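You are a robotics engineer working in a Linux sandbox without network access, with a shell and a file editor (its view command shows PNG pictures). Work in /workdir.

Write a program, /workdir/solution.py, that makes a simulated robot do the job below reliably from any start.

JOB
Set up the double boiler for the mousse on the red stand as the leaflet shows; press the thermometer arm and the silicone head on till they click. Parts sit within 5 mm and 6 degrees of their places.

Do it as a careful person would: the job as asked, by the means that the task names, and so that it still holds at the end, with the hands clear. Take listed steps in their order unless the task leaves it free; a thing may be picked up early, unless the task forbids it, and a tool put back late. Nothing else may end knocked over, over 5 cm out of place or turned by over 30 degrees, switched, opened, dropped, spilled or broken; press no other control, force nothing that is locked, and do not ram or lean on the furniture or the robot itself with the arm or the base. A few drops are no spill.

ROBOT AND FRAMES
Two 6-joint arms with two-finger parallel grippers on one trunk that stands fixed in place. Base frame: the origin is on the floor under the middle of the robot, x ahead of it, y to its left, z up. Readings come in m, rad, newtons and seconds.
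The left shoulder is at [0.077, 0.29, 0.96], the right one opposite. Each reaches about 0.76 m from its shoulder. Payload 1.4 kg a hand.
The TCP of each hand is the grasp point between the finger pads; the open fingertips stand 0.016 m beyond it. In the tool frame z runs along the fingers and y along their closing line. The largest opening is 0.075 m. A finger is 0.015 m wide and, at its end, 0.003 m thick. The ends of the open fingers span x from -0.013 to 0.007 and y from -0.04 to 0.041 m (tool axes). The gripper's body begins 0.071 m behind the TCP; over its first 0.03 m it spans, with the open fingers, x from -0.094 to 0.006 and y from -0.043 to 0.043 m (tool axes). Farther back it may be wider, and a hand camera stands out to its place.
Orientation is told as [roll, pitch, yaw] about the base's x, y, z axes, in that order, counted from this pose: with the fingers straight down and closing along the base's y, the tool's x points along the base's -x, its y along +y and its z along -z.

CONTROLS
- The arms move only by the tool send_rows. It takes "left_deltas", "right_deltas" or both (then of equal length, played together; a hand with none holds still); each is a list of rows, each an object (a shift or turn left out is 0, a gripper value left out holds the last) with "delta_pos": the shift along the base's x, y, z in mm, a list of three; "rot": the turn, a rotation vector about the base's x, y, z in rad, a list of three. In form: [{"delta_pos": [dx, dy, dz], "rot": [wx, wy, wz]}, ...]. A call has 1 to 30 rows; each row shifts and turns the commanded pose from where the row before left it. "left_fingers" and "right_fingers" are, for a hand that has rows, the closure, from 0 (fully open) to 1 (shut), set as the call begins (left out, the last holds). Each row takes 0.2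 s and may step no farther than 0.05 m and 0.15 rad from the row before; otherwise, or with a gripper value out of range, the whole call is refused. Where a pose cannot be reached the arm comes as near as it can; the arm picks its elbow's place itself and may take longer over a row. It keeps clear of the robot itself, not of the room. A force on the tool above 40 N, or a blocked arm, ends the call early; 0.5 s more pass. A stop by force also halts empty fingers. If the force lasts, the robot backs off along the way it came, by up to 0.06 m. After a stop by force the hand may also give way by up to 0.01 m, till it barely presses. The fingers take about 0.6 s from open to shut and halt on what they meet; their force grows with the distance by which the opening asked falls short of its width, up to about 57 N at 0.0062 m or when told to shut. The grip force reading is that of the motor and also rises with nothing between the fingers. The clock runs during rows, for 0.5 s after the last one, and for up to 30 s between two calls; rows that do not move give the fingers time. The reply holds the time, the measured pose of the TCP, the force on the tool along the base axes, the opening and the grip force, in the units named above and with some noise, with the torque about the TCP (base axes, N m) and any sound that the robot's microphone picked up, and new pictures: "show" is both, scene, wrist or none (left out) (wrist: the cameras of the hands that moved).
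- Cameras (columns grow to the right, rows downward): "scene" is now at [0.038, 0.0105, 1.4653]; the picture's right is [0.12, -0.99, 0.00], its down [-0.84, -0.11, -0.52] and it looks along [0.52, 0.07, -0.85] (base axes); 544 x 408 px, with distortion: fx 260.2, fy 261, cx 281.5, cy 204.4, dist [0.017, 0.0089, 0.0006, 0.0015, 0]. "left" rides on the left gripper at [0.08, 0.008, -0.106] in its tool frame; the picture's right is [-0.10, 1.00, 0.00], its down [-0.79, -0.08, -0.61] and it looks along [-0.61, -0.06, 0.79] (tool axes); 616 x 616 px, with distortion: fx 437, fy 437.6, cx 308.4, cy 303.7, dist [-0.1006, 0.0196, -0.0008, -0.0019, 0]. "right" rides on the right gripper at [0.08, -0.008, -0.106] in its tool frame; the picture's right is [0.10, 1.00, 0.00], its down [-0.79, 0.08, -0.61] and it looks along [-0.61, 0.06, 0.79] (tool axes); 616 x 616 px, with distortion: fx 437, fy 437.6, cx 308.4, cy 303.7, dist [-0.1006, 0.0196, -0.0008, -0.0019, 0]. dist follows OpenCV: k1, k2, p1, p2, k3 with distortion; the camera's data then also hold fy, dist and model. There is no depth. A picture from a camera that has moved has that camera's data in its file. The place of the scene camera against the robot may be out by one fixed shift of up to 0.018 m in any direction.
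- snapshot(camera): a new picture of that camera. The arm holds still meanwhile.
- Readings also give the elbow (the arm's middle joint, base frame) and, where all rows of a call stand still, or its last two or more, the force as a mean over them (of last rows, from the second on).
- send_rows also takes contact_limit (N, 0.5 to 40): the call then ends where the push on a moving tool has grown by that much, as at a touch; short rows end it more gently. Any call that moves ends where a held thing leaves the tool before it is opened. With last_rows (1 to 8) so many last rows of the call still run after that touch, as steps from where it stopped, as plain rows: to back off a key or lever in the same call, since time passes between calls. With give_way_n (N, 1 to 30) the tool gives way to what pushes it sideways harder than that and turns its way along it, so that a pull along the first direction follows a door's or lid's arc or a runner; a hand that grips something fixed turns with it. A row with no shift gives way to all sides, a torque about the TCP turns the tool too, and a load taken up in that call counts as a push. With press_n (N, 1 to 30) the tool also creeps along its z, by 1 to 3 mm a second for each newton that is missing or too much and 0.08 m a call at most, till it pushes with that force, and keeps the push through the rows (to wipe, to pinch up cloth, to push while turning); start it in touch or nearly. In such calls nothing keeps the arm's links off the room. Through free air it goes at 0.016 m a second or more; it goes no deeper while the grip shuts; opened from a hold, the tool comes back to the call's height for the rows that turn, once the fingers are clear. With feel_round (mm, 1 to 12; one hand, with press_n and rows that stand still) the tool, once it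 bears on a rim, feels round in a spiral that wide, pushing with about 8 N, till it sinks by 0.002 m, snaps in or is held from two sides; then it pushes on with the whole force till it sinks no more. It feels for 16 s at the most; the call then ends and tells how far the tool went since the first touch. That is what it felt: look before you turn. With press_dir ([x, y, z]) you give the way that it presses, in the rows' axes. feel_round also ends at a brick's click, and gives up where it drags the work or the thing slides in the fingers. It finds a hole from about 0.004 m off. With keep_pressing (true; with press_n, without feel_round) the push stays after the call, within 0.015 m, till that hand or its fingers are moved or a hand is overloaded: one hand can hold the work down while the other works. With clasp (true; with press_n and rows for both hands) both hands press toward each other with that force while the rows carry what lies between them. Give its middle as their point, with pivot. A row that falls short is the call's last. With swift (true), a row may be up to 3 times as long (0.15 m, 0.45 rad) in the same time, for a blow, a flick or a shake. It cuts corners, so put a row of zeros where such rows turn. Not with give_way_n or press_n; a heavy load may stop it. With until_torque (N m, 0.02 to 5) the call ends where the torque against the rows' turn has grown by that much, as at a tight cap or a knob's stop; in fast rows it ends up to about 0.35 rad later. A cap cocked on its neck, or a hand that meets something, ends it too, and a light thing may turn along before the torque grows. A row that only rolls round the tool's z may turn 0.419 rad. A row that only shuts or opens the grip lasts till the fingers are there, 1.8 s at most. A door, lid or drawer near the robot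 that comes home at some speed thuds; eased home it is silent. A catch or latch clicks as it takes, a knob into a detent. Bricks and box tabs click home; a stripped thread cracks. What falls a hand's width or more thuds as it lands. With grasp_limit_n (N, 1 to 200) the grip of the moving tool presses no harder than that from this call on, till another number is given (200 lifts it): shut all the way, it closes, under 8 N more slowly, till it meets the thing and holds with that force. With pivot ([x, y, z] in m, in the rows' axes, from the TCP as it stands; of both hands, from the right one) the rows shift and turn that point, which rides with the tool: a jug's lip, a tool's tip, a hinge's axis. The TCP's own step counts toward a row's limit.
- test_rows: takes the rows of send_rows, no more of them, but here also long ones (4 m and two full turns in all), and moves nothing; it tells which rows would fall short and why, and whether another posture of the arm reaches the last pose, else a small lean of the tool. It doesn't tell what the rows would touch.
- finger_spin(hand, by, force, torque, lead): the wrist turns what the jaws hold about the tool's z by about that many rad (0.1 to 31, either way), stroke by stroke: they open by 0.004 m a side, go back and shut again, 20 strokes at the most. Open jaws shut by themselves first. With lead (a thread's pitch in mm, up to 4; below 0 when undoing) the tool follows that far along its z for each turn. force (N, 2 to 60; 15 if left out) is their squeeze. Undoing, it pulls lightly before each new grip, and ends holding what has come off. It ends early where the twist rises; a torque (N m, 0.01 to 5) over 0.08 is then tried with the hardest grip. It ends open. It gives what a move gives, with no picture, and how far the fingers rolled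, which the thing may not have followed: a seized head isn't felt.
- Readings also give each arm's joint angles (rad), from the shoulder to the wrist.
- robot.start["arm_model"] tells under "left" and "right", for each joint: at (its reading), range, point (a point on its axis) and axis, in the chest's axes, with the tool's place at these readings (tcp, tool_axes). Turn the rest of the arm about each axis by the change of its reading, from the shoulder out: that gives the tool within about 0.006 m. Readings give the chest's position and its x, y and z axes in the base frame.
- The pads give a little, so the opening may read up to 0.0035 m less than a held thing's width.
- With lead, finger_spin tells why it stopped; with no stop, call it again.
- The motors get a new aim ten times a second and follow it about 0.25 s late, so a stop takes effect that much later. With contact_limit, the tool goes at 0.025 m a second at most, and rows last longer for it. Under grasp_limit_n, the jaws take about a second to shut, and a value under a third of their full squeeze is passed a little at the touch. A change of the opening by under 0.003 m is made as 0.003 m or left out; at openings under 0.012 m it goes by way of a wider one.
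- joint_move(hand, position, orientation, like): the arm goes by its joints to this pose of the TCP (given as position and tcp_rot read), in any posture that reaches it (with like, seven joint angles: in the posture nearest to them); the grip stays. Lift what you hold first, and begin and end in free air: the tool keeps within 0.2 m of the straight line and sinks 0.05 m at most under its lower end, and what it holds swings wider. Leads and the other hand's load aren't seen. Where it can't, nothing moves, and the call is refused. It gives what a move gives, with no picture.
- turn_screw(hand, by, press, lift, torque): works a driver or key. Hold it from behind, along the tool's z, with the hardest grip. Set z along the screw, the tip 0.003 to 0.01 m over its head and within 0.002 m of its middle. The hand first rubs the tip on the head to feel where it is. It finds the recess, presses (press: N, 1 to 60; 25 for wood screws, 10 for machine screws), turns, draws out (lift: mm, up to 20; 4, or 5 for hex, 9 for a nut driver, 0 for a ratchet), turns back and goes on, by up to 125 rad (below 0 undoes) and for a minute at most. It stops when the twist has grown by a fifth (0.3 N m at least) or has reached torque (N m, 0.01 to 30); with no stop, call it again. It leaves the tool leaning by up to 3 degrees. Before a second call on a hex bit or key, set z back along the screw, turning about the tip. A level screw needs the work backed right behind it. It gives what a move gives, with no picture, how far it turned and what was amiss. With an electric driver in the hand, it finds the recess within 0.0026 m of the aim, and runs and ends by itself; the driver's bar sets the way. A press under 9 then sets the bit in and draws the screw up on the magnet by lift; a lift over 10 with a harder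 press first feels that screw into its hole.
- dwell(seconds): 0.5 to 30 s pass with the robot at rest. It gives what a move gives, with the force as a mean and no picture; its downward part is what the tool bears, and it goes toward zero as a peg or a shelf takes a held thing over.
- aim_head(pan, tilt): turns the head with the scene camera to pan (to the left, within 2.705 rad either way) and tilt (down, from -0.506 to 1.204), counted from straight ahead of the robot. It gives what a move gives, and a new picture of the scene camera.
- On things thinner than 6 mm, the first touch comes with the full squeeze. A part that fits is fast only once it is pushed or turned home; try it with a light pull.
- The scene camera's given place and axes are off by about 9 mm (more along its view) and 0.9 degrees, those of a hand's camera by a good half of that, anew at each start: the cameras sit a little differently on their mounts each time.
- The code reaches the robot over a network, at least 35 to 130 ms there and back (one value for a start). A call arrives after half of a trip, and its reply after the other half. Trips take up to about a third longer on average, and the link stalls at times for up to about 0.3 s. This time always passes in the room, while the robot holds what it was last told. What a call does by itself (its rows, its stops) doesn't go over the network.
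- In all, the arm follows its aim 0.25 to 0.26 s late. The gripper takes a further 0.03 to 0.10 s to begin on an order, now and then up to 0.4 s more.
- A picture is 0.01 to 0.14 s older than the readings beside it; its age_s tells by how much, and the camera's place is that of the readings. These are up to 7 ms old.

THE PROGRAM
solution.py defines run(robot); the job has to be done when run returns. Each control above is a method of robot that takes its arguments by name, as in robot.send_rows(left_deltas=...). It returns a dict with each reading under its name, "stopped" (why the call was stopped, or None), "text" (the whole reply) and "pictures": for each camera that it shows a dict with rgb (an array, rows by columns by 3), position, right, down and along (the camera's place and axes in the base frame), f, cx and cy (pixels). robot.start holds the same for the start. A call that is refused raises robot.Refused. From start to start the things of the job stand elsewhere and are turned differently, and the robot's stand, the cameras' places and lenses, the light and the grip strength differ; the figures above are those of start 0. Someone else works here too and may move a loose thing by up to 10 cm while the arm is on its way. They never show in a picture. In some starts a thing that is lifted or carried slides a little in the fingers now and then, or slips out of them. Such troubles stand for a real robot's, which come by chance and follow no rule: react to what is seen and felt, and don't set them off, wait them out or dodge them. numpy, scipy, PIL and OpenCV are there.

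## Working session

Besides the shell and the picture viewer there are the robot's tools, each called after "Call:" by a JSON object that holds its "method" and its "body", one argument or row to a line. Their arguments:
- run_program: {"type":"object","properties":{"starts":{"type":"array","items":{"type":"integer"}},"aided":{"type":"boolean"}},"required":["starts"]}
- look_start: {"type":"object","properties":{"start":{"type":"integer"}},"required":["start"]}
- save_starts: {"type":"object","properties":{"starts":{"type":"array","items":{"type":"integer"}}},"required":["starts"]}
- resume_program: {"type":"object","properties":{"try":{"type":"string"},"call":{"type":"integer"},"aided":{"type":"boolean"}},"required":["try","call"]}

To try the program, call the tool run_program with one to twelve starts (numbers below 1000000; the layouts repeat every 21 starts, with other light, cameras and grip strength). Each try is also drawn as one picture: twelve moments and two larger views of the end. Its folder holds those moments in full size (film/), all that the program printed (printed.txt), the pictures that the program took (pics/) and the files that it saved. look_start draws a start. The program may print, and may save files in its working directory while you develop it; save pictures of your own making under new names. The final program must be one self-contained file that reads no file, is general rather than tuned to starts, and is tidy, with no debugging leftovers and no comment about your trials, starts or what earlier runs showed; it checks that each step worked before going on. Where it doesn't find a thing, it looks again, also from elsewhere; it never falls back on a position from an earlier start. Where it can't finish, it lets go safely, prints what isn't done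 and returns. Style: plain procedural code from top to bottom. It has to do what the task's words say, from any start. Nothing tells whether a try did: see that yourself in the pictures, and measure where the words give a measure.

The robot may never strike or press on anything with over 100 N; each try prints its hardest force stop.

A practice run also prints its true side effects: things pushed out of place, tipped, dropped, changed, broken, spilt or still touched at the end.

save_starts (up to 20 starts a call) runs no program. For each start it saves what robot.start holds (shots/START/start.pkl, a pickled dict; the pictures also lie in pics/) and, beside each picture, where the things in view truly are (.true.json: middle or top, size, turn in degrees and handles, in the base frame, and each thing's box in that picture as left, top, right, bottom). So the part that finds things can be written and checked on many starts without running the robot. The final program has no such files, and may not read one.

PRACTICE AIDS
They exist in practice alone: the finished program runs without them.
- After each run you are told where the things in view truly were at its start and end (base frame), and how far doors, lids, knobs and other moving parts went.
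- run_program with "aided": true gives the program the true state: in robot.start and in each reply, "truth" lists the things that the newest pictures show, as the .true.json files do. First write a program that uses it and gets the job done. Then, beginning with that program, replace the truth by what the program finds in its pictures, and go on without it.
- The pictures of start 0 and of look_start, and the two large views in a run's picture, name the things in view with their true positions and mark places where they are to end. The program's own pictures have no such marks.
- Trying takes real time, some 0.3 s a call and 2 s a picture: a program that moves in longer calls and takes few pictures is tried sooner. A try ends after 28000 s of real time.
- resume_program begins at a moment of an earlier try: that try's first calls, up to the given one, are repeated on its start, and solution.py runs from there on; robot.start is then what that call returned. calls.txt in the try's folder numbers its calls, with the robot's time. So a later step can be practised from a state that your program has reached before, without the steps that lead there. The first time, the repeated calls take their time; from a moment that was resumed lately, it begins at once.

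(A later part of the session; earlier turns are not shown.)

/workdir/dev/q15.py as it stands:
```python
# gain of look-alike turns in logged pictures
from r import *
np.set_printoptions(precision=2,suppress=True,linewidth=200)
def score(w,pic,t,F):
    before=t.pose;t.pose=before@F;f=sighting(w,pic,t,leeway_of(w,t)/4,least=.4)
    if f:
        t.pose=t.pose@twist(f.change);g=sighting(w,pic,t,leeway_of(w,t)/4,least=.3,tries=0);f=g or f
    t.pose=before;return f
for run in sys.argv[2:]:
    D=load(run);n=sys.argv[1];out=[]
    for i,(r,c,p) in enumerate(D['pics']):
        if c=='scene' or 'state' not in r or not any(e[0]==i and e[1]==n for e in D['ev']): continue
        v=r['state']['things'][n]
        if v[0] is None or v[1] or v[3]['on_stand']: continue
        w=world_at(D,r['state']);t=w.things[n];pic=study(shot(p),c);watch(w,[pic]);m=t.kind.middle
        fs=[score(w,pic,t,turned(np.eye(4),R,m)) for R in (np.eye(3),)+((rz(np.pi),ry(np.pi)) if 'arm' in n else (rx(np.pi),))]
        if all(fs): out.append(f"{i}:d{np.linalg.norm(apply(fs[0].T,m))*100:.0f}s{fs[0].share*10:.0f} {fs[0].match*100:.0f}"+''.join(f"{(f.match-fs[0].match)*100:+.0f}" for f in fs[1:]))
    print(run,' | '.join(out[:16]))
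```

```bash
cd /workdir; cat src/30_state.py; sed -n 1,271p src/40_vision.py
```

```text
# ---------------------------------------------------------------- what is known, and how well

# An arm's 30 entries in the filter: per joint its zero, its chance error, its give under load
# and its backlash; then the shift of its camera on the mount.
ZERO, CHANCE, GIVE, BACKLASH, MOUNT = np.arange(30).reshape(5, 6)
CHANCE_SPREAD = np.array([1.0, 1.2, 1.5, 2, 2, 2]) / 1000
ARM_USUAL = np.r_[np.zeros(12), 0, 4, 4, 0, 0, 0, 2.5, 1, 0.3, 0.3, 1.2, 1.2, np.zeros(6)] / 1000
ARM_SPREAD = np.r_[17, 32, 38, 42, 22, 42, 1000 * CHANCE_SPREAD, 0.1, 3, 4, 15, 10, 10,
                   0.7, 0.7, 0.8, 1, 0.8, 0.8, 3, 3, 5.5, 6, 6, 6] / 1000
SCENE = np.arange(60, 66)
SCENE_SPREAD = np.array([8, 8, 12, 12, 12, 12]) / 1000


def new_world(robot):
    kinds = catalogue()
    w = SimpleNamespace(robot=robot, rng=np.random.default_rng(0), steps=leaflet_steps(), arms={}, things={},
                        clutter=0.15, left_limit=0.42, greys={"scene": [], "left": [], "right": []}, heard="", mishaps=[])
    for i, hand in enumerate(SIDE):
        q = joints_for(hand, read_tool(robot.start, hand))
        mount = inverse(read_tool(robot.start, hand)) @ read_camera(robot.start["pictures"][hand])
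        w.arms[hand] = SimpleNamespace(at=30 * i, q=q, aim=q, slack=np.zeros(6), bias=np.zeros(6),
                                       friction=FRICTION.copy(), mount=mount, width=OPEN, held=None, bound=[])
    for i, name in enumerate(kinds):
        w.things[name] = SimpleNamespace(name=name, kind=kinds[name], at=66 + 6 * i + np.arange(6),
                                         pose=None, hand=None, on_stand=False, missed=False, lost=False, merits=[], heading=X,
                                         seen=0, handled=False, clicked=False, pressed=False, allowed=0.64)
    w.x = np.r_[ARM_USUAL, ARM_USUAL, np.zeros(6 + 6 * len(kinds))]
    w.P = np.diag(np.r_[ARM_SPREAD, ARM_SPREAD, SCENE_SPREAD, np.ones(6 * len(kinds))] ** 2)
    take_readings(w, robot.start)
    return w


def read_tool(reply, hand):
    R = Rotation.from_euler("xyz", reply[hand + "_tcp_rot"]).as_matrix()
    return frame(reply[hand + "_position"], R @ np.diag([-1.0, 1, -1]))


def read_camera(shot):
    return frame(shot["position"], Rotation.from_matrix(np.c_[shot["right"], shot["down"], shot["along"]]).as_matrix())


def take_readings(w, reply):
    """Notes where the arms have got to; the farther an arm went, the more its chance errors are new."""
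    w.heard += str(reply.get("heard", ""))
    for hand, arm in w.arms.items():
        q = joints_for(hand, read_tool(reply, hand))
        moved = np.maximum(np.abs(q - arm.q) - 0.001, 0)
        kept = np.exp(-np.minimum(moved / 0.03, 0.15) - np.linalg.norm(moved) / 0.6)
        i = arm.at + CHANCE
        w.x[i] *= kept
        w.P[i] *= kept[:, None]
        w.P[:, i] *= kept
        w.P[i, i] += (1 - kept ** 2) * CHANCE_SPREAD ** 2
        arm.slack = np.clip(arm.slack + (q - arm.q) / 0.003, -1, 1)
        arm.q, arm.width = q, reply[hand + "_width"]
    return reply


def aim_here(w, reply):
    """Aims both arms at where they were read to be, so that their aims are known."""
    for hand in SIDE:
        w.arms[hand].aim = joints_for(hand, read_tool(reply, hand))
        with suppress(w.robot.Refused):
            take_readings(w, w.robot.joint_move(hand=hand, position=reply[hand + "_position"],
                                                orientation=reply[hand + "_tcp_rot"], like=reply[hand + "_joint angles"]))


def send(w, rows, **options):
    """Plays rows for one or both hands; the reply also tells whether all of them were played."""
    reply = take_readings(w, w.robot.send_rows(**{hand + "_deltas": rows[hand] for hand in rows}, **options))
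    reply["whole"] = not reply["stopped"] and "out of reach" not in reply["text"]
    if not reply["whole"]:
        aim_here(w, reply)
    return reply


def weight_torque(hand, q):
    points, axes, T = joint_frames(hand, q)
    middles = np.vstack([(points[1:4] + points[2:5]) / 2, points[4], apply(T, [-0.04, 0, -0.09])])
    levers = np.einsum("jlk,jk->jl", middles - points[:, None], np.cross(axes, UP))
    return 9.81 * np.triu(levers, -1) @ LINK_MASS


def joint_error(w, hand, q, slack):
    x = w.x[w.arms[hand].at:]
    return x[ZERO] + x[CHANCE] + x[GIVE] * weight_torque(hand, q) - x[BACKLASH] * slack


def true_joints(w, hand):
    arm = w.arms[hand]
    return arm.q + joint_error(w, hand, arm.q, arm.slack)


def tool_pose(w, hand):
    return forward(hand, true_joints(w, hand))


def tool_sway(w, hand):
    """How the tool moves with each entry of the filter."""
    arm = w.arms[hand]
    J = jacobian(hand, true_joints(w, hand), np.zeros(3))
    sway = np.zeros((6, len(w.x)))
    sway[:, arm.at:arm.at + 24] = np.hstack([J, J, J * weight_torque(hand, arm.q), -J * arm.slack])
    return sway


def camera_mount(w, hand):
    return w.arms[hand].mount @ twist(w.x[w.arms[hand].at + MOUNT])


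def camera_pose(w, pic):
    if pic.camera == "scene":
        return pic.told @ twist(w.x[SCENE])
    return tool_pose(w, pic.camera) @ camera_mount(w, pic.camera)


def camera_sway(w, pic):
    on_hand = pic.camera in SIDE
    sway = tool_sway(w, pic.camera) if on_hand else np.zeros((6, len(w.x)))
    sway[:, w.arms[pic.camera].at + MOUNT if on_hand else SCENE] = adjoint(camera_pose(w, pic))
    return sway


def pose_of(w, thing):
    """A thing's frame in the room. It is kept against the tool that holds it or the stand that bears it."""
    if thing.hand:
        return tool_pose(w, thing.hand) @ thing.pose
    return w.things["stand"].pose @ thing.pose if thing.on_stand else thing.pose


def middle_of(w, thing):
    return apply(pose_of(w, thing), thing.kind.middle)


def thing_sway(w, thing):
    sway = tool_sway(w, thing.hand) if thing.hand else np.zeros((6, len(w.x)))
    for moved in [thing] + [w.things["stand"]] * thing.on_stand:
        sway[:, moved.at] = adjoint(pose_of(w, moved))
    return sway


def known(w):
    return [thing for thing in w.things.values()
            if thing.pose is not None and not (thing.on_stand and w.things["stand"].pose is None)]


def doubt(T, about, axes, spread):
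    """The covariance of a frame that may shift along the axes and turn round them about a point."""
    A = adjoint(inverse(T) @ frame(about, axes))
    return A @ np.diag(np.square(spread)) @ A.T


def set_pose(w, thing, T, covariance, hand=None):
    thing.pose, thing.hand = T, hand
    thing.on_stand = thing.missed = thing.lost = False
    if thing.name in w.steps and not hand:
        on_stand = inverse(w.things["stand"].pose) @ T
        if (np.abs(apply(on_stand, thing.kind.middle)[:2]) < [0.08, 0.165]).all():
            thing.pose, thing.on_stand = on_stand, True
    w.P[thing.at] = 0
    w.P[:, thing.at] = 0
    loosen(w, thing, covariance)


def loosen(w, thing, covariance):
    w.P[np.ix_(thing.at, thing.at)] += covariance


def correct(w, A, covariance, change, information):
    """The filter's step for a fit that moved a frame by `change`; A ties that frame to the entries."""
    PA = w.P @ A.T
    w.x += PA @ np.linalg.solve(covariance, change)
    w.P -= PA @ information @ np.linalg.solve(np.eye(6) + covariance @ information, PA.T)
    w.P = (w.P + w.P.T) / 2
    for thing in known(w):
        thing.pose = thing.pose @ twist(w.x[thing.at])
    w.x[SCENE[-1] + 1:] = 0


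def goal_of(w, thing):
    base, T = w.steps[thing.name]
    return pose_of(w, w.things[base]) @ T


def nearest_alike(thing, T, other):
    """Of the frames in which a thing looks as it does in T, the one that is nearest to another."""
    R, step = T[:3, :3].T @ other[:3, :3], 2 * np.pi / thing.kind.turns
    angle = np.arctan2(R[1, 0] - R[0, 1], R[0, 0] + R[1, 1])
    return T @ frame(R=rz(angle if thing.kind.turns > 10 else step * round(angle / step)))


def home_of(w, thing):
    return nearest_alike(thing, goal_of(w, thing), pose_of(w, thing))


def place_error(w, thing):
    """Shift of a part's middle and its turn, against its place."""
    T = inverse(home_of(w, thing)) @ pose_of(w, thing)
    return np.r_[apply(T, thing.kind.middle) - thing.kind.middle, untwist(T)[3:]]


def is_near(w, thing, aside, height, turn):
    error = place_error(w, thing)
    return np.linalg.norm(error[:2]) < aside and abs(error[2]) < height and np.linalg.norm(error[3:]) < turn


def sits(w, thing):
    """Whether a part has clicked, if it has to, and is within the allowed share of 5 mm and 6 degrees of its place."""
    return is_near(w, thing, *thing.allowed * np.array([0.005, 0.005, np.radians(6)])) and thing.clicked == thing.kind.clicks
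# ---------------------------------------------------------------- fitting outlines to pictures

WAYS = 12
BODY_ROW = 458


def tones(rgb):
    """Brightness, redness and blueness on a log scale, so that light and shade matter little."""
    mix = np.array([[1 / 3, 1, -0.4], [1 / 3, -1, -0.4], [1 / 3, 0, 0.8]], np.float32)
    return np.log(cv2.GaussianBlur(np.asarray(rgb, np.float32), (0, 0), 0.7) + 25) @ mix


def edge_distances(image):
    """For each direction of edge, every pixel's distance to the nearest such edge; and the grain in grey levels."""
    smooth = cv2.GaussianBlur(image, (0, 0), 0.7)
    gx, gy = cv2.Sobel(smooth, -1, 1, 0) / 8, cv2.Sobel(smooth, -1, 0, 1) / 8
    xx, yy, xy = (gx * gx).sum(2), (gy * gy).sum(2), (gx * gy).sum(2)
    strength, angle = np.sqrt(xx + yy) * np.exp(smooth[..., 0]), np.arctan2(2 * xy, xx - yy) / 2
    grain = max(np.median(np.linalg.norm(image - smooth, axis=2) * np.exp(smooth[..., 0])), 0.15)
    gx, gy = [(20 * strength * f(angle) / grain).astype(np.int16) for f in (np.cos, np.sin)]
    edge = cv2.Canny(gx, gy, 70, 115, L2gradient=True) > 0
    maps = [~(edge & (np.abs(np.cos(angle - k * np.pi / WAYS)) > np.cos(0.3))) for k in range(WAYS)]
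    return np.stack([cv2.distanceTransform(m.astype(np.uint8), cv2.DIST_L2, 3) for m in maps]), grain


def study(shot, camera):
    image = tones(shot["rgb"])[:None if camera == "scene" else BODY_ROW]
    far, grain = edge_distances(image)
    return SimpleNamespace(camera=camera, image=image, far=far, grain=grain, told=read_camera(shot), dist=shot["dist"],
                           focal=np.array([shot["f"], shot["fy"]]), centre=np.array([shot["cx"], shot["cy"]]))


def photograph(w, *cameras):
    """Pictures of the scene camera or of the hands' cameras, taken at rest together with fresh readings."""
    still = {"left" if camera == "scene" else camera: [{"delta_pos": [0, 0, 0]}] for camera in cameras}
    reply = send(w, still, show="scene" if "scene" in cameras else "wrist")
    return [study(reply["pictures"][camera], camera) for camera in cameras]


def project(pic, points):
    z = np.maximum(points[..., 2], 1e-3)
    x, y = points[..., 0] / z, points[..., 1] / z
    r = np.minimum(x * x + y * y, 3)
    k1, k2, p1, p2 = pic.dist[:4]
    scale = 1 + r * (k1 + k2 * r)
    return np.stack([x * scale + 2 * p1 * x * y + p2 * (r + 2 * x * x),
                     y * scale + 2 * p2 * x * y + p1 * (r + 2 * y * y)], -1) * pic.focal + pic.centre


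def behind(hulls, eye, points, grow, mouth=None):
    """Which points the hulls hide from the eye; a mouth (radius, height) lets it look inside."""
    hidden = np.zeros(len(points), bool)
    for faces in hulls:
        a, b = faces[:, :3] @ eye + faces[:, 3] - grow, points @ faces[:, :3].T + faces[:, 3] - grow
        i = np.flatnonzero(~((a > 0) & (b > 0)).any(1))
        share = a / (a - b[i] + 1e-12)
        hidden[i] |= np.where(a > 0, share, 0).max(1) < np.where(b[i] > 0, share, 1).min(1)
    if mouth:
        crossing = points + (eye - points) * (mouth[1] - points[:, 2:]) / (eye[2] - points[:, 2:])
        hidden &= (np.maximum(np.hypot(*points.T[:2]), np.hypot(*crossing.T[:2])) > mouth[0]) | (points[:, 2] < 0.002)
    return hidden


def blockers(w, pic, but=None):
    """The things, fingers and arms that may hide a thing from a camera, in its frame. Only large things show through glass."""
    to_camera = inverse(camera_pose(w, pic))
    shapes = [(shape, to_camera @ pose_of(w, thing), None if but and but.kind.glass else shape.mouth or shape.glass)
              for thing in known(w) for shape in [thing.kind]
              if thing is not but and (not shape.glass or (but and but.kind.radius < 0.07))]
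    balls = []
    for hand, arm in w.arms.items():
        shapes.append((finger_shape(round(arm.width, 3)), to_camera @ tool_pose(w, hand), None))
        if hand != pic.camera:
            balls.append(arm_balls(hand, true_joints(w, hand), tool_balls(hand, OPEN)[:23]))
    balls = np.vstack(balls)
    return shapes, np.c_[apply(to_camera, balls[:, :3]), balls[:, 3]]


def in_sight(pic, points, blocking=((), np.zeros((0, 4)))):
    pixels = project(pic, points)
    seen = (points[:, 2] > 0.02) & (pixels > 4).all(1) & (pixels < np.array(pic.image.shape[1::-1]) - 5).all(1)
    rays = unit(points)
    for shape, T, mouth in blocking[0]:
        near = seen & (np.linalg.norm(np.cross(rays, apply(T, shape.middle)), axis=1) < shape.radius + 0.06)
        seen[near] = ~behind(shape.screens, inverse(T)[:3, 3], apply(inverse(T), points[near]), 0.0007, mouth)
    middles, radii = blocking[1][:, :3], blocking[1][:, 3]
    along = rays @ middles.T
    covered = (along > 0) & (along < np.linalg.norm(points, axis=1)[:, None])
    return seen & ~(covered & ((middles ** 2).sum(1) - along ** 2 < radii ** 2)).any(1)


def showing(shape, eye):
    """The edge samples that show from a place in the shape's frame; inner edges count for less than the outline."""
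    edges = shape.edges
    toward = unit(eye - edges[:, :3])
    first, second = (toward * edges[:, 6:9]).sum(1), (toward * edges[:, 9:12]).sum(1)
    outline = (first > 0) != (second > 0)
    keep = outline | ((np.linalg.norm(eye - edges[:, :3], axis=1) < edges[:, 12]) & (first > 0.12) & (second > 0.12))
    edges = edges[keep]
    edges[~outline[keep], 13] *= 0.4
    return edges[~behind(shape.hulls, eye, edges[:, :3], -0.0004, shape.mouth)]


def imaged(pic, edges, T):
    """Pixels, normals and lengths of edge samples, and how the pixels move with the frame."""
    points = apply(T, edges[:, :3])
    pixels = project(pic, points)
    D = np.stack([(project(pic, points + 1e-5 * T[:3, k]) - pixels) / 1e-5 for k in range(3)], -1)
    along = np.einsum("nij,nj->ni", D, edges[:, 3:6])
    moves = np.concatenate([D, np.cross(edges[:, None, :3], D)], 2)
    return pixels, unit(along) @ [[0, 1], [-1, 0]], np.linalg.norm(along, axis=1) * edges[:, 13], moves


def telling(normals, lengths, moves, covariance):
    """Shares of the samples in a score: those that alone pin some motion down count for more."""
    J = np.einsum("ni,nij->nj", normals, moves)
    lever = lengths * (J @ np.linalg.inv(J.T @ (J * lengths[:, None]) / 300 + np.linalg.inv(covariance)) * J).sum(1)
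    return 0.6 * lengths / lengths.sum() + 0.4 * lever / lever.sum()


def rough_fit(rng, pic, edges, T, covariance):
    """Searches the likely frames for the one whose outline lies nearest to edges of the same direction."""
    pixels, normals, lengths, moves = imaged(pic, edges, T)
    k = np.searchsorted(np.cumsum(telling(normals, lengths, moves, covariance)), (np.arange(160) + 0.5) / 160)
    way = np.round(np.arctan2(normals[k, 1], normals[k, 0]) / np.pi * WAYS).astype(int) % WAYS
    L = np.linalg.cholesky(covariance)
    _, reach, modes = np.linalg.svd((moves[k] @ L).reshape(-1, 6) / np.sqrt(len(k)), full_matrices=False)
    L = L @ modes.T
    shifts = (moves[k] @ L).reshape(-1, 6).T
    tries = rng.normal(size=(int(np.clip(100 * reach[0], 300, 2000)), 6)) * (reach > reach[0] / 4)
    slack = max(reach[0] / 5, 1.5)
    while True:
        at = (pixels[k] + 0.5 + (tries @ shifts).reshape(len(tries), -1, 2)).astype(int)
        far = pic.far[way, np.clip(at[..., 1], 0, pic.far.shape[1] - 1), np.clip(at[..., 0], 0, pic.far.shape[2] - 1)]
        score = (1 / (1 + (far / max(slack, 1.2)) ** 2)).mean(1) - 0.003 * (tries ** 2).sum(1)
        tries = np.repeat(tries[np.argsort(-score)[:30]], 12, 0)
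        if slack < 0.5:
            return T @ twist(L @ tries[0])
        tries[1:] += rng.normal(size=tries[1:].shape) * np.minimum(0.6 * slack / (reach + 1e-9), 0.6)
        slack *= 0.8


def nearest_edges(pic, pixels, normals, reach):
    """How far along each normal the likeliest edge lies; far out where there is none."""
    steps = np.arange(-reach - 1, reach + 1.01, 0.5)
    profile = 0
    for aside in (-1.5, 0, 1.5):
        at = ((pixels + aside * normals @ [[0, 1], [-1, 0]])[:, None] + steps[:, None] * normals[:, None]).astype("f4")
        profile = profile + cv2.remap(pic.image, at, None, cv2.INTER_CUBIC, borderMode=cv2.BORDER_REPLICATE) / 3
    change = profile[:, 2:] - profile[:, :-2]
    light = np.exp(profile[:, 1:-1, 0])
    slope = np.linalg.norm(change, axis=2) * light
    crisp = np.linalg.norm(change[:, 1:-1] - change.mean(1, keepdims=True), axis=2) * light[:, 1:-1]
    a, b, c, steps = slope[:, :-2], slope[:, 1:-1], slope[:, 2:], steps[2:-2]
    merit = ((b >= a) & (b > c) & (crisp > 3.5 * pic.grain)) * np.sqrt(b / light[:, 1:-1]) / (1 + (2 * steps / reach) ** 2)
    best = np.arange(len(pixels)), merit.argmax(1)
    a, b, c = a[best], b[best], c[best]
    return np.where(merit[best] > 0, steps[best[1]] + 0.25 * (a - c) / np.minimum(a - 2 * b + c, -1e-9), 99)


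def fine_fit(pic, edges, T, expected, covariance):
    """Draws an outline onto the edges beside it; gives the frame, the share that matches and what was learnt."""
    prior = np.linalg.inv(covariance)
    for reach in (4, 3, 2, 2):
        pixels, normals, lengths, moves = imaged(pic, edges, T)
        J = np.einsum("ni,nij->nj", normals, moves)
        offsets = nearest_edges(pic, pixels, normals, reach)
        step, change = np.zeros(6), untwist(inverse(expected) @ T)
        for _ in range(4):
            weighted = J.T * lengths / 10 / (1 + ((offsets - J @ step) / (0.35 * reach)) ** 2) ** 2
            step = np.linalg.solve(weighted @ J + prior, weighted @ offsets - prior @ change)
        T = T @ twist(step)
    change = untwist(inverse(expected) @ T)
    hits = np.clip(1.6 - np.abs(offsets - J @ step), 0, 1)
    by_direction = np.linalg.solve((normals.T * lengths) @ normals + np.eye(2), (normals.T * lengths * hits) @ normals)
    hits *= telling(normals, lengths, moves, covariance)
    return SimpleNamespace(T=T, change=change, information=weighted @ J, surprise=change @ prior @ change, hits=hits,
                           pixels=pixels, match=hits.sum(), weakest=np.linalg.eigvals(by_direction).real.min())


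def fit(rng, pic, shape, expected, covariance, blocking=((), np.zeros((0, 4))), tries=2, least=0.25):
    """The best fit of a shape near an expected frame (camera axes), or None if too little of it is in sight."""
    def sighted(T):
        edges = showing(shape, inverse(T)[:3, 3])
        seen = in_sight(pic, apply(T, edges[:, :3]), blocking)
        return edges[seen], edges[seen, 13].sum() / edges[:, 13].sum()

    edges, share = sighted(expected)
    if share < least:
        return None
    fits = [(fine_fit(pic, edges, expected, expected, covariance), share)]
    for _ in range(tries):
        if max(found.match for found, _ in fits) > 0.9:
            break
        T = rough_fit(rng, pic, edges, expected, covariance)
        there, share = sighted(T)
        if share > 0.7 * least:
            fits.append((fine_fit(pic, there, rough_fit(rng, pic, there, T, covariance / 9), expected, covariance), share))
    best, best.share = max(fits, key=lambda pair: pair[0].match - 0.004 * pair[0].surprise)
    return best


def sighting(w, pic, thing, leeway=0, **options):
    """Fits a thing where the filter expects it, with more leeway if given."""
    pose, camera = pose_of(w, thing), camera_pose(w, pic)
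    A = adjoint(inverse(pose)) @ (thing_sway(w, thing) - camera_sway(w, pic))
    middle = apply(pose, thing.kind.middle)
    blur = np.linalg.norm(middle - camera[:3, 3]) * 0.35 / pic.focal[0]
    axes = turn_onto(UP, unit(middle - camera[:3, 3]))
    spread = [blur, blur, blur * (2 + 0.12 / thing.kind.radius)] + [0.001 + blur / thing.kind.radius] * 3
    covariance = A @ w.P @ A.T + doubt(pose, middle, axes, spread) + leeway
    found = fit(w.rng, pic, thing.kind, inverse(camera) @ pose, covariance, blockers(w, pic, thing), **options)
    if found:
        found.A, found.covariance = A, covariance
    return found


def seek_held(w, pic, thing, leeway):
    """Searches a hand's picture for what it holds, in case that has slid or swung far in the fingers. True if so."""
    before, fits = thing.pose, []
    for slip in w.rng.normal(0, [0.015, 0.002, 0.008, 0.15, 0.15, 0.15], (70, 6)):
        thing.pose = frame(FINGERTIP) @ twist(slip) @ frame(-FINGERTIP) @ before
        for least in (0.4, 0.55, 0.68):
            found = sighting(w, pic, thing, leeway, tries=1)
            if not found or found.match < least:
                break
            thing.pose = thing.pose @ twist(found.change)
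        else:
            fits.append((found.match + found.weakest, thing.pose))
    merit, pose = max(fits, key=lambda pair: pair[0], default=(0, None))
    thing.pose = pose if merit > 1.3 else before
    loosen(w, thing, leeway * (merit > 1.3))
    return merit > 1.3


def observe(w, pic, thing, leeway=None, **options):
    """Takes a picture's word on a thing. Gives the share of it that is in sight, below zero if it is not there.

    With leeway, the thing is taken to have moved within it if it then fits clearly better.
    """
    found = sighting(w, pic, thing, **options)
    if found is None:
        return 0
    if leeway is not None and (found.match < 0.85 or found.surprise > 15):
        moved = sighting(w, pic, thing, leeway, **options)
        gain = 0.05 + 0.03 / moved.share - 0.004 * found.surprise
        if moved.match > max(thing.kind.match + 0.05, found.match + gain) and moved.surprise < 35:
            found = moved
            loosen(w, thing, leeway)
    if found.match < thing.kind.match or found.surprise > 35:
        if leeway is not None and thing.hand == pic.camera and seek_held(w, pic, thing, leeway):
            return observe(w, pic, thing, **options)
        return -found.share * np.clip(10 * (thing.kind.match - found.match), 0.3, 1)
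    correct(w, found.A, found.covariance, found.change, found.information)
    return found.share * (found.weakest > 0.3)


def observe_fingers(w, pic):
    """Learns from the outline of the fingers how a hand's camera sits on its mount."""
    arm = w.arms[pic.camera]
    mount = camera_mount(w, pic.camera)
    A = np.zeros((6, len(w.x)))
    A[:, arm.at + MOUNT] = -adjoint(mount)
    covariance = A @ w.P @ A.T + np.diag([0.0003] * 3 + [0.006] * 3) ** 2
    found = fit(w.rng, pic, finger_shape(round(arm.width, 3)), inverse(mount), covariance, tries=8)
    if found and found.match > 0.6:
        correct(w, A, covariance, found.change, found.information)
        return True
    return False
```

```bash
cd /workdir; cat src/80_skills.py
```

```text
# ---------------------------------------------------------------- picking and placing

def opening(w, hand, thing, T, grip):
    """The opening that shares the free room fairly between the thing and its neighbours."""
    room, q = surroundings(w, hand, [thing.name], sink=0.007), within_range(w, hand, T)
    widths = np.minimum(grip.width + np.array([0.006, 0.009, 0.012, 0.016, 0.02, 0.026]), OPEN)
    return float(max(widths, key=lambda b: min((b - grip.width) / 2, 1.5 * clearance(room, hand, q, tool_balls(hand, b)))))


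def way_out(w, hand, T, width):
    """The direction in which the open hand comes clear best from a grip."""
    room, balls = surroundings(w, hand, sink=0.008), tool_balls(hand, width)

    def crowding(way):
        postures = [within_range(w, hand, shifted(T, d * way)) for d in (0.01, 0.02, HOVER, 0.05)]
        return sum(np.exp(-clearance(room, hand, q, balls) / 0.006) + max(0.56 - q[2], 0) for q in postures)

    return min([UP, unit(UP - T[:3, 2]), -T[:3, 2]], key=crowding)


def work_fingers(w, hand, width, force):
    """Opens or shuts the fingers at rest; False if that was stopped."""
    return send(w, {hand: [{"delta_pos": [0, 0, 0]}] * 6}, **closure(hand, width), grasp_limit_n=force)["whole"]


def ease(w, hand):
    """Takes all push off an arm."""
    drive(w, hand, [true_joints(w, hand)] * 2, carried=0)


def release(w, hand, thing, grip):
    """Opens the fingers and draws the hand clear."""
    arm = w.arms[hand]
    ease(w, hand)
    if arm.held:
        pose, arm.held = pose_of(w, thing), None
        set_pose(w, thing, pose, doubt(pose, pose[:3, 3], np.eye(3), [0.002] * 3 + [0.03] * 3))
    T = tool_pose(w, hand)
    width = opening(w, hand, thing, T, grip)
    work_fingers(w, hand, width, 200)
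    drive_freely(w, hand, line(w, hand, shifted(T, 0.05 * way_out(w, hand, T, width)), 0.005))


def grip_frame(w, thing, move, gap=0.008):
    """Where the tool has to be to grip a thing: short of touching what it lies on, and well down a thin utensil."""
    pose = nearest_alike(thing, pose_of(w, thing), move.start)
    T, balls = pose @ move.grip.tool, tool_balls(move.hand, move.grip.width + gap)
    spare = (distances(supports(w), apply(T, balls[:, :3])) - balls[:, 3]).min()
    sunk = min(distances(supports(w), apply(pose, thing.kind.points)).min(), 0)
    deeper = np.clip(0.75 * (spare - 0.001), 0, 0.008) if thing.kind.floor else np.clip(spare - sunk, -0.004, 0)
    return shifted(T, deeper * pose[:3, :3] @ move.grip.down)


def pick(w, thing, move):
    """Goes over a thing, looks at it twice on the way down, and grips it."""
    hand, grip = move.hand, move.grip
    arm, w.heard = w.arms[hand], ""
    park(w, OTHER[hand])
    planned = T = grip_frame(w, thing, move)
    width = opening(w, hand, thing, T, grip)
    way = way_out(w, hand, T, width)
    for height, fingers in [(0.09, OPEN), (HOVER, max(width, 0.04))]:
        travel(w, hand, over(w, hand, T, way, height, tool_balls(hand, fingers)), **closure(hand, fingers))
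        watch(w, photograph(w, hand), thing)
        if thing.missed:
            w.mishaps.append(T)
            raise Setback(f"the {thing.name} is not where it was")
        T, room = grip_frame(w, thing, move), work_rooms(w, thing)[0][hand]
        gap = clearance(room, hand, within_range(w, hand, T), tool_balls(hand, grip.width + 0.008))
        change = np.linalg.norm(untwist(inverse(planned) @ T) * [1, 1, 1, 0.06, 0.06, 0.06])
        if change > 0.015 or gap < min(move.gap - 0.003, -0.001):
            raise Setback(f"the {thing.name} lies differently")
    settle(w, hand, shifted(T, HOVER * way), FINGERTIP, 0.0015, relent=0.4)
    drive_freely(w, hand, line(w, hand, shifted(T, 0.003 * way), 0.005), **closure(hand, width))
    settle(w, hand, T, FINGERTIP, 0.001, 0.0008, relent=0.5)
    if grip.width < 0.004:
        T = grip_frame(w, thing, move, 0)
        drive(w, hand, [within_range(w, hand, T)] * 4, **closure(hand, 0.008))
    off = miss(w, hand, T, FINGERTIP)
    if off[2] > 0.002:
        ease(w, hand)
    shut = np.linalg.norm(off) < 0.006 and off[2] < 0.004 and work_fingers(w, hand, 0, thing.kind.squeeze)
    if not (shut and max(grip.width - 0.007, 0.0003) < arm.width < grip.width + 0.005):
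        w.mishaps.append(T)
        release(w, hand, thing, grip)
        thing.missed = True
        raise Setback(f"the fingers did not get hold of the {thing.name}")
    origin = nearest_alike(thing, pose_of(w, thing), move.start)
    pose = twist(untwist(inverse(tool_pose(w, hand)) @ origin @ grip.tool) * [1, 0, 1, 0, 1, 0]) @ inverse(grip.tool)
    set_pose(w, thing, pose, doubt(pose, FINGERTIP, np.eye(3), [0.0015, 0.0007, 0.0015, 0.03, 0.03, 0.03]), hand)
    loosen(w, thing, doubt(np.eye(4), grip.centre, np.eye(3), [0] * 5 + [grip.swing]))
    thing.handled = True
    arm.held, arm.grip, arm.hold_width, arm.origin = thing, grip, arm.width, origin


def lift(w, thing):
    """Raises a thing straight up, out of whatever it stands in; looks how it sits in the fingers, and ahead."""
    hand, pose, error = thing.hand, pose_of(w, thing), place_error(w, thing)
    depth = thing.kind.lead - error[2] if np.linalg.norm(error[:2]) < 0.02 else 0
    if thing.name == "thermometer" and pose[2, 2] > 0.9:
        depth = max(depth, TABLE + HOLDER[2] + thing.kind.lead - pose[2, 3])
    drive_freely(w, hand, line(w, hand, shifted(tool_pose(w, hand), (0.015 + max(depth, 0.02)) * UP), 0.006))
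    check_hold(w, hand)
    watch(w, photograph(w, hand), thing)
    watch(w, photograph(w, "scene"))


def second_view(w, hand, point, directions, but):
    """Takes a hand to where it sees a point from the side, if it can from another side than it did before."""
    def liking(rays, q):
        return sum(2.5 * (unit(rays[:, :2]) @ unit(d[:2])) ** 2 for d in directions[-2:]) - 1.5 * rays[:, 2]

    for distance, slant in [((0.19, 0.26), (0.6, 1.25)), ((0.22, 0.4), (0.3, 1.4))]:
        q = viewpoints(w, hand, point, distance, slant, liking, but)[0]
        if q is not None:
            travel(w, hand, q, **closure(hand, OPEN))
            directions.append(point - (tool_pose(w, hand) @ camera_mount(w, hand))[:3, 3])
            return


def line_up(w, thing, directions):
    """Brings a held thing just over its place, as seen from its own hand and from two sides by the other one."""
    hand, kind = thing.hand, thing.kind
    stand, base, seen, misses = w.things["stand"], w.things[w.steps[thing.name][0]], 0, 0
    for i in range(6):
        if i < 2 or not seen:
            second_view(w, OTHER[hand], apply(goal_of(w, thing), (kind.lead + 0.012) * UP), directions, [thing.name])
        seen += watch(w, photograph(w, hand, OTHER[hand]), base, thing) > 0 and max(stand.seen, base.seen) > 0
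        check_hold(w, hand)
        if stand.missed:
            seen, misses = 0, misses + 1
            if misses == 2:
                break
            continue
        T = raised(home_of(w, thing), kind.lead + (0.006 if seen else 0.02)) @ inverse(thing.pose)
        off = miss(w, hand, T, thing.pose[:3, 3])
        if i and seen and np.linalg.norm(off[:2]) < kind.play * (1 + i / 4) and off[2] < 0.005:
            break
        if not settle(w, hand, T, thing.pose[:3, 3], kind.play) and i:
            return False
    return seen > 0


def sink(w, thing, place, height, push):
    """Lowers a held thing to a height over a place, leaning on it if it stays above; gives the height reached."""
    hand = thing.hand
    path = line(w, hand, raised(place, height) @ inverse(thing.pose), 0.004)
    drive(w, hand, path)
    if height == 0 or (pose_of(w, thing) - place)[2, 3] > height + 0.003:
        drive(w, hand, path[-1:] * 3, push=np.linspace(push / 3, push, 3), carried=0.5)
    check_hold(w, hand)
    return (pose_of(w, thing) - place)[2, 3]


def press_home(w, thing, home):
    """Presses a held thing down and eases off again, a little harder each time, until a click is heard."""
    for force in (17, 21, 25, 29):
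        if "snap" not in w.heard:
            halfway = raised(home, max((pose_of(w, thing) - home)[2, 3], 0) / 2) @ inverse(thing.pose)
            stroke = force * np.array([0.15, 0.3, 0.6, 0.8, 1, 1, 1, 1, 1, 0.7, 0.4, 0.1, 0])
            drive(w, thing.hand, [within_range(w, thing.hand, halfway)] * len(stroke), push=stroke, carried=0)


def set_upright(w, thing):
    """Stands a held utensil straight in its socket, turned a little so that it has less play to lean in."""
    hand = thing.hand
    ease(w, hand)
    pose, point = pose_of(w, thing), apply(thing.pose, w.arms[hand].grip.centre)
    socket = nearest_alike(thing, goal_of(w, w.things["spatula handle"] if thing.kind.clicks else thing), pose)
    T, turn = tool_pose(w, hand), untwist(inverse(socket) @ pose)[5]
    T = shifted(T, -socket[:3, :2] @ apply(inverse(socket) @ T, point)[:2])
    settle(w, hand, turned(T, rz(np.copysign(thing.kind.snug, turn) - turn), apply(T, point)), point, 0.0012, 0.003, relent=0.25)
    work_fingers(w, hand, 0, 1)


def lay_down(w, thing, place):
    hand = thing.hand
    arm = w.arms[hand]
    travel(w, hand, over(w, hand, place @ inverse(thing.pose), UP, 0.025, moving_balls(w, hand)))
    watch(w, photograph(w, hand), thing)
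    settle(w, hand, raised(place, 0.012) @ inverse(thing.pose), FINGERTIP, 0.002, relent=0.4)
    sink(w, thing, place, 0, 1.5)
    release(w, hand, thing, arm.grip)
    thing.missed = thing.lost = not lies_as(thing, place, thing.kind.rests[0])


def carry(w, thing):
    """Takes a held thing over its place, in the turn in which it goes in best."""
    hand = thing.hand
    way = ways_to_put(w, thing, as_held=True).get((hand, HELD))
    if not way:
        raise Setback(f"the place of the {thing.name} is out of reach in this grip")
    T = way.pose @ inverse(thing.pose)
    travel(w, hand, over(w, hand, T, UP, thing.kind.lead + 0.025, moving_balls(w, hand)))
    w.arms[hand].bound = [within_range(w, hand, T)]


def enter(w, thing):
    """Carries a lifted thing to its place and starts it into it. If the stand is gone, it waits aside meanwhile."""
    hand, lead, directions = thing.hand, thing.kind.lead, []
    aside = true_joints(w, hand)
    for _ in range(3):
        carry(w, thing)
        if line_up(w, thing, directions):
            if sink(w, thing, home_of(w, thing), max(lead - 0.011, 0), 3) < max(lead - 0.005, 0.004):
                return
        w.arms[hand].bound = []
        park(w, OTHER[hand])
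        loosen(w, thing, 2 * leeway_of(w, thing))
        lift(w, thing)
        if w.things["stand"].missed:
            travel(w, hand, aside)
        check_fixtures(w)
    w.mishaps.append(home_of(w, thing) @ inverse(thing.pose))
    raise Setback(f"the {thing.name} does not go in")


def seat(w, thing):
    """Lowers a held thing all the way into its place, presses it home if it has to click, lets go and looks at it."""
    hand, kind, home = thing.hand, thing.kind, home_of(w, thing)
    arm = w.arms[hand]
    thing.pressed = can_press(thing, arm.grip)
    if thing.pressed:
        press_home(w, thing, home)
    elif kind.lead > 0.01:
        sink(w, thing, home, 0, kind.press)
    thing.clicked = kind.clicks and "snap" in w.heard
    if kind.floor:
        set_upright(w, thing)
    release(w, hand, thing, arm.grip)
    arm.bound = []
    thing.allowed = min(thing.allowed + 0.12, 1)
    beside = [other for other in known(w) if other.on_stand and other is not thing
              and (other.kind is kind or other.name == w.steps[thing.name][0])]
    thing.missed = watch(w, photograph(w, hand, OTHER[hand]), *beside, thing) < 0.4 or not sits(w, thing)
```

```bash
cd /workdir; sed -n 150,391p src/50_plan.py
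```

```text
        T, gap = forward(hand, q), gaps(room, hand, q, balls)
        need = (end_gaps + 8 * margin * np.linalg.norm(T[:3, 3] - ends, axis=1, keepdims=True)).min(0)
        clear = (gap >= np.minimum(need, margin)).all()
        return gap.min() if clear and (level is None or T[2, :3] @ level > np.cos(tilt)) else None

    def leg(a, b, margin):
        rows, share = [], 0.0
        while share < 1:
            q = a + share * (b - a)
            gap = gap_at(q, margin)
            if gap is None:
                return None
            ahead = arm_balls(hand, q + 0.001 * (b - a), balls) - arm_balls(hand, q, balls)
            speed = 1000 * np.linalg.norm(ahead, axis=1).max()
            spin = np.linalg.norm(jacobian(hand, q)[3:] @ (b - a))
            share += 1 / max(speed / np.clip(0.6 * gap, 0.012, 0.045), spin / 0.13, np.abs(b - a).max() / 0.16, 1)
            rows.append(a + min(share, 1) * (b - a))
        return rows

    for margin, count, wild in [(0.03, 0, 0), (0.03, 40, 0), (0.025, 80, 0.4), (0.02, 120, 1), (0.012, 200, 1)]:
        nodes = [start, goal]
        for i in range(count):
            q = start + [0, 1, w.rng.random()][i % 3] * (goal - start)
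            T = forward(hand, q + i % 2 * wild * w.rng.normal(0, [0, 0, 0, 0.4, 0.3, 0.7]))
            if level is not None:
                T = turned(T, turn_onto(T[:3, :3] @ level, UP), T[:3, 3])
            aside = w.rng.normal([-0.02, 0], 0.06) * min(i // 6 / 5, 1.5)
            q = within_range(w, hand, shifted(T, [*aside, w.rng.uniform(0.02, 0.2 + 0.15 * wild)]))
            if gap_at(q, margin) is not None:
                nodes.append(q)
        nodes = np.array(nodes)
        lengths = np.linalg.norm((nodes[:, None] - nodes) * [1, 1, 1, 0.6, 0.5, 0.4], axis=2) + 0.05
        legs = {}
        while len(legs) < 250:
            before = dijkstra(lengths, indices=0, return_predecessors=True)[1]
            if before[1] < 0:
                break
            pairs = [(before[1], 1)]
            while pairs[0][0]:
                pairs.insert(0, (before[pairs[0][0]], pairs[0][0]))
            for a, b in pairs:
                if (a, b) not in legs:
                    legs[a, b] = leg(nodes[a], nodes[b], margin)
                if legs[a, b] is None:
                    lengths[a, b] = lengths[b, a] = 0
                    break
            else:
                return sum([legs[pair] for pair in pairs], [])
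    raise Setback(f"no free way for the {hand} hand")


# ---------------------------------------------------------------- choosing a grip

HOVER = 0.035
HELD = -1


def alike(thing):
    """The turns about its z that leave a thing looking the same."""
    return np.array([frame(R=rz(2 * np.pi * i / thing.kind.turns)) for i in range(thing.kind.turns)])


def raised(frames, by):
    frames = frames.copy()
    frames[..., 2, 3] += by
    return frames


def work_rooms(w, thing, later=False):
    """What each hand has to keep clear of when it handles a thing: now, or when the steps before it are done."""
    view = SimpleNamespace(**vars(w))
    view.things = {name: SimpleNamespace(**vars(other)) for name, other in w.things.items()}
    view.arms = {hand: SimpleNamespace(**{**vars(arm), "q": parked(hand, 1.06)}) for hand, arm in w.arms.items()}
    for name in list(w.steps)[:list(w.steps).index(thing.name) if later else 0]:
        view.things[name].pose, view.things[name].on_stand = goal_of(view, view.things[name]), False
    return {hand: surroundings(view, hand, [thing.name], sink=0.008) for hand in SIDE}, goal_of(view, thing)


def parked(hand, height=1.15):
    return joints_for(hand, frame([0.36, 0.31 * SIDE[hand], height], ry(np.pi - 0.85)))


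def grip_of(w, thing, i):
    """One of a thing's grips by its number; HELD is the one that it really has in the fingers."""
    if i == HELD:
        return SimpleNamespace(**{**vars(w.arms[thing.hand].grip), "tool": inverse(thing.pose)})
    return thing.kind.grips[i]


def overhang(w, thing):
    """How far the fingertips stand out below a held thing, beyond what its grip provides for."""
    if not thing.hand:
        return 0
    grip = w.arms[thing.hand].grip
    return max(apply(inverse(thing.pose) - grip.tool, FINGERTIP) @ grip.down - 0.003, 0)


def holds(w, rooms, thing, pose, rise, choices, least=0.002):
    """For each choice of hand and grip, the best way to have the thing so at a pose. What has gone wrong costs more."""
    poses = pose @ alike(thing)
    found = {}
    for hand, i in choices:
        grip = grip_of(w, thing, i)
        tools = poses @ grip.tool
        q = joints_for(hand, tools)
        costs = np.maximum(strain(w, hand, q), strain(w, hand, joints_for(hand, raised(tools, rise))))
        costs += 0.1 * q[:, 5] ** 2 + 0.3 * (q[:, 4] - np.pi / 2) ** 2 + 6 * tools[:, 2, 1] ** 2
        costs += sum(10 * np.exp(-(((tools - T) * [2, 2, 2, 40]) ** 2).sum((1, 2))) for T in w.mishaps)
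        best = 1e3
        for k in np.argsort(costs):
            if costs[k] >= best:
                break
            gap = clearance(rooms[hand], hand, q[k], tool_balls(hand, grip.width + 0.008))
            cost = costs[k] + 10 * np.exp(-gap / 0.004)
            if gap > least and cost < best:
                best = cost
                found[hand, i] = SimpleNamespace(cost=cost + grip.cost / 2, pose=poses[k], gap=gap)
    return found


def cheapest(first, second):
    """The choice of hand and grip that serves best at both ends, and its cost."""
    costs = {choice: first[choice].cost + second[choice].cost for choice in first if choice in second}
    choice = min(costs, key=costs.get, default=None)
    return choice, costs.get(choice, np.inf)


def lying(kind, rest, yaw, x, y, floor=TABLE):
    """The frame of a thing that lies on a level floor with its middle over x, y."""
    R = rz(yaw) @ rest
    middle = R @ kind.middle
    return frame([x - middle[0], y - middle[1], floor - (kind.edges[:, :3] @ R[2]).min()], R)


def lies_as(thing, pose, rest):
    return (rest[2] @ alike(thing)[:, :3, :3] @ pose[2, :3]).max() > 0.97


def free_poses(w, thing, rest, proposed, count=300):
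    """Poses in which a thing could be laid down: those proposed that are free, and more on bare table between the others."""
    others = gather(solids_of(w, [other for other in known(w) if other is not thing]))
    poses = [pose for pose in proposed
             if lies_as(thing, pose, rest) and distances(others, apply(pose, thing.kind.points)).min() > -0.003]
    for _ in range(30 * count):
        pose = lying(thing.kind, rest, w.rng.uniform(-np.pi, np.pi), w.rng.uniform(0.25, 0.65), w.rng.uniform(-0.4, 0.45))
        points = apply(pose, thing.kind.points)
        inside = (points[:, :2] @ w.table[:, :2].T + w.table[:, 2]).max() < 0
        if inside and distances(others, points * [1, 1, 0] + TABLE * UP).min() > 0.01:
            poses.append(pose)
            if len(poses) == count:
                break
    return poses


def all_choices(thing, serves=None):
    return [(hand, i) for hand in SIDE for i, grip in enumerate(thing.kind.grips) if not serves or serves(thing, grip)]


def can_put(thing, grip):
    return grip.final


def can_press(thing, grip):
    return thing.kind.clicks and np.linalg.norm(grip.centre[:2]) < 0.025


def least_cost(ways):
    return min([way.cost for way in ways.values()], default=100)


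def ways_to_pick(w, thing, later=False, serves=None):
    if thing.hand:
        return {(thing.hand, HELD): SimpleNamespace(cost=0, pose=pose_of(w, thing), gap=0)}
    rooms, pose, choices = work_rooms(w, thing, later)[0], pose_of(w, thing), all_choices(thing, serves)
    return holds(w, rooms, thing, pose, 0.015, choices) or holds(w, rooms, thing, pose, 0, choices, -0.004)


def ways_to_put(w, thing, later=False, as_held=False):
    (rooms, goal), choices = work_rooms(w, thing, later), all_choices(thing, can_put)
    if as_held:
        choices = [(thing.hand, HELD)] if can_put(thing, w.arms[thing.hand].grip) else []
    return (holds(w, rooms, thing, goal, thing.kind.lead + 0.01, choices)
            or holds(w, rooms, thing, goal, thing.kind.lead, choices, -0.005))


def new_move(w, thing, choice, way, stop=None):
    return SimpleNamespace(hand=choice[0], grip=grip_of(w, thing, choice[1]), start=way.pose, gap=way.gap, stop=stop)


def choose_move(w, thing, early=False, planned=None):
    """Hand and grip with which to take a thing to its place if one grip serves, else to a stop on the way.

    An early move always ends at a stop. A thing that lies upside down is turned over stop by stop.
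    """
    rooms, later = work_rooms(w, thing)[0], work_rooms(w, thing, early)[0]
    picks, puts = ways_to_pick(w, thing), ways_to_put(w, thing, early)
    if not thing.hand and not (picks and puts):
        raise Setback(f"no grip reaches the {thing.name}" + (" in its place" if picks else ""))
    choice, best = cheapest(picks, {} if early else ways_to_put(w, thing, as_held=True) if thing.hand else puts)
    stop, detour = None, 3
    if best > detour + 3 + least_cost(picks) + least_cost(puts):
        for rank, rest in enumerate(thing.kind.stops):
            downs = -rest[2] @ alike(thing)[:, :3, :3]
            ranked = [[c for c in sorted(ways, key=lambda c: ways[c].cost)
                       if (downs @ grip_of(w, thing, c[1]).tool[:3, 2]).max() > 0.55] for ways in (picks, {} if rank else puts)]
            if not ranked[0] or best < 40 * rank:
                continue
            for pose in free_poses(w, thing, rest, [thing.first] + ([] if planned is None else [planned])):
                pose = raised(pose, overhang(w, thing))
                tried = [set(ways[:3] + [ways[i] for i in w.rng.permutation(len(ways))[:6]]) for ways in ranked]
                stops = holds(w, rooms, thing, pose, 0.015, tried[0])
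                first, cost = cheapest(picks, stops)
                cost += 4 * np.linalg.norm(pose[:2, 3] - middle_of(w, thing)[:2])
                if cost + detour < best:
                    onward = cheapest(holds(w, later, thing, pose, 0.03, tried[1], 0.006), puts)[1]
                    cost += detour + min(onward, 40 * (rank + 1))
                    if cost < best:
                        choice, best, stop = first, cost, stops[first].pose
    if choice is None:
        raise Setback(f"no way to bring the {thing.name} to its place")
    return new_move(w, thing, choice, picks[choice], stop)


def choose_press(w, thing):
    """A grip in which to press home a part that sits loosely on its place, or None."""
    loose = not thing.pressed and is_near(w, thing, 0.005, 0.7 * thing.kind.lead, 0.2)
    picks = ways_to_pick(w, thing, serves=can_press) if loose else {}
    choice = cheapest(picks, picks)[0]
    return choice and new_move(w, thing, choice, picks[choice])


def order_chunks(w):
    """Fills the chunks' places in the order that leaves the fingers the most room."""
    names = [name for name in w.steps if name.startswith("chunk")]

    def cost(places):
        w.steps.update(zip(names, places))
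        return sum(least_cost(ways_to_put(w, w.things[name], True)) ** 2 for name in names)

    w.steps.update(zip(names, min(permutations([w.steps[name] for name in names]), key=cost)))
```

```bash
cd /workdir/dev; ls ../runs | tail -22 | tr '\n' ' '; echo; timeout 500 python3 q15.py "silicone head" 36_81 36_82 36_67 36_77 37_107 37_108 37_110 37_113 37_115 37_116 2>&1 | cut -c1-330
```

```text
035_start68 035_start84 036_start104 036_start105 036_start64 036_start65 036_start66 036_start67 036_start70 036_start77 036_start81 036_start82 036_start90 036_start96 037_start106 037_start107 037_start108 037_start110 037_start113 037_start115 037_start116 037_start117 
36_81 14:d35s10 95-16 | 20:d33s8 100-10 | 69:d38s10 96-16 | 70:d33s10 96-15 | 157:d23s10 90-5 | 158:d18s10 91-13
36_82 14:d35s9 99-10 | 17:d40s6 100-17 | 117:d22s10 98-11 | 118:d17s10 95-15
36_67 13:d47s5 96-25 | 14:d41s7 92-15 | 15:d33s10 98-22 | 129:d22s10 97-12 | 130:d17s10 97-14
36_77 14:d35s9 100-20 | 19:d50s10 96-17 | 127:d23s10 98-14 | 128:d18s10 95-15
37_107 20:d32s10 100-12 | 55:d41s10 95-22 | 56:d27s10 99-16 | 93:d35s10 100-13 | 94:d39s9 95-15 | 102:d36s10 93-15 | 111:d35s10 99-10 | 112:d36s10 99-20 | 120:d35s10 86-5 | 123:d51s6 91-14 | 129:d37s10 97-11 | 130:d35s9 88-12 | 138:d36s10 88-5 | 147:d35s7 82-9 | 148:d34s10 89-10 | 149:d33s6 100-7
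37_108 14:d37s10 99-11 | 104:d45s10 92-20 | 106:d36s10 98-12 | 108:d36s10 99-12 | 216:d37s9 100-9 | 217:d34s8 100-14 | 230:d23s10 98-11 | 231:d18s10 97-16 | 235:d34s10 98-11 | 236:d25s10 97-9 | 237:d19s10 95-10
37_110 13:d42s10 90-14 | 14:d37s10 97-16 | 18:d36s10 96-16 | 118:d42s10 90-15 | 119:d36s10 98-20 | 126:d34s10 99-11 | 127:d37s10 97-18 | 128:d32s6 99-15 | 136:d34s8 99-14 | 137:d35s10 96-20 | 145:d36s10 98-17 | 154:d33s10 99-11 | 155:d34s10 93-17 | 163:d35s10 83-16 | 172:d30s10 98-9 | 173:d36s10 93-15
37_113 18:d38s8 84+3 | 52:d35s10 96-30 | 75:d34s6 96-13 | 78:d38s10 98-23 | 84:d33s9 93-15 | 85:d33s10 99-19 | 139:d33s10 100-10 | 140:d30s10 100-12 | 247:d35s10 97-8 | 248:d34s10 100-10 | 264:d24s10 100-12 | 265:d18s10 94-11 | 269:d34s10 99-10 | 270:d23s10 98-11 | 271:d19s10 97-13
37_115 13:d35s8 93-20 | 14:d34s10 99-10 | 18:d39s5 94-12 | 78:d32s10 98-12 | 136:d38s10 97-9 | 137:d31s9 100-25 | 175:d35s5 97-6 | 177:d37s6 99-21 | 194:d32s10 99-14 | 195:d32s10 98-11 | 213:d22s10 99-13 | 214:d17s10 98-15 | 218:d37s10 93-12 | 219:d24s10 98-14 | 220:d19s10 94-26 | 224:d23s10 97-9
37_116 13:d38s8 93-7 | 14:d36s10 95-13 | 136:d34s10 100-12 | 147:d35s10 98-8 | 149:d36s6 100-9 | 156:d40s5 100-14 | 157:d42s7 96-17 | 186:d37s10 92-9 | 187:d35s10 100-12 | 207:d22s10 95-11 | 208:d17s10 100-13 | 212:d33s10 83-3 | 213:d20s10 99-21 | 214:d17s10 94-19 | 218:d21s10 95-11 | 219:d16s10 89-6
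```

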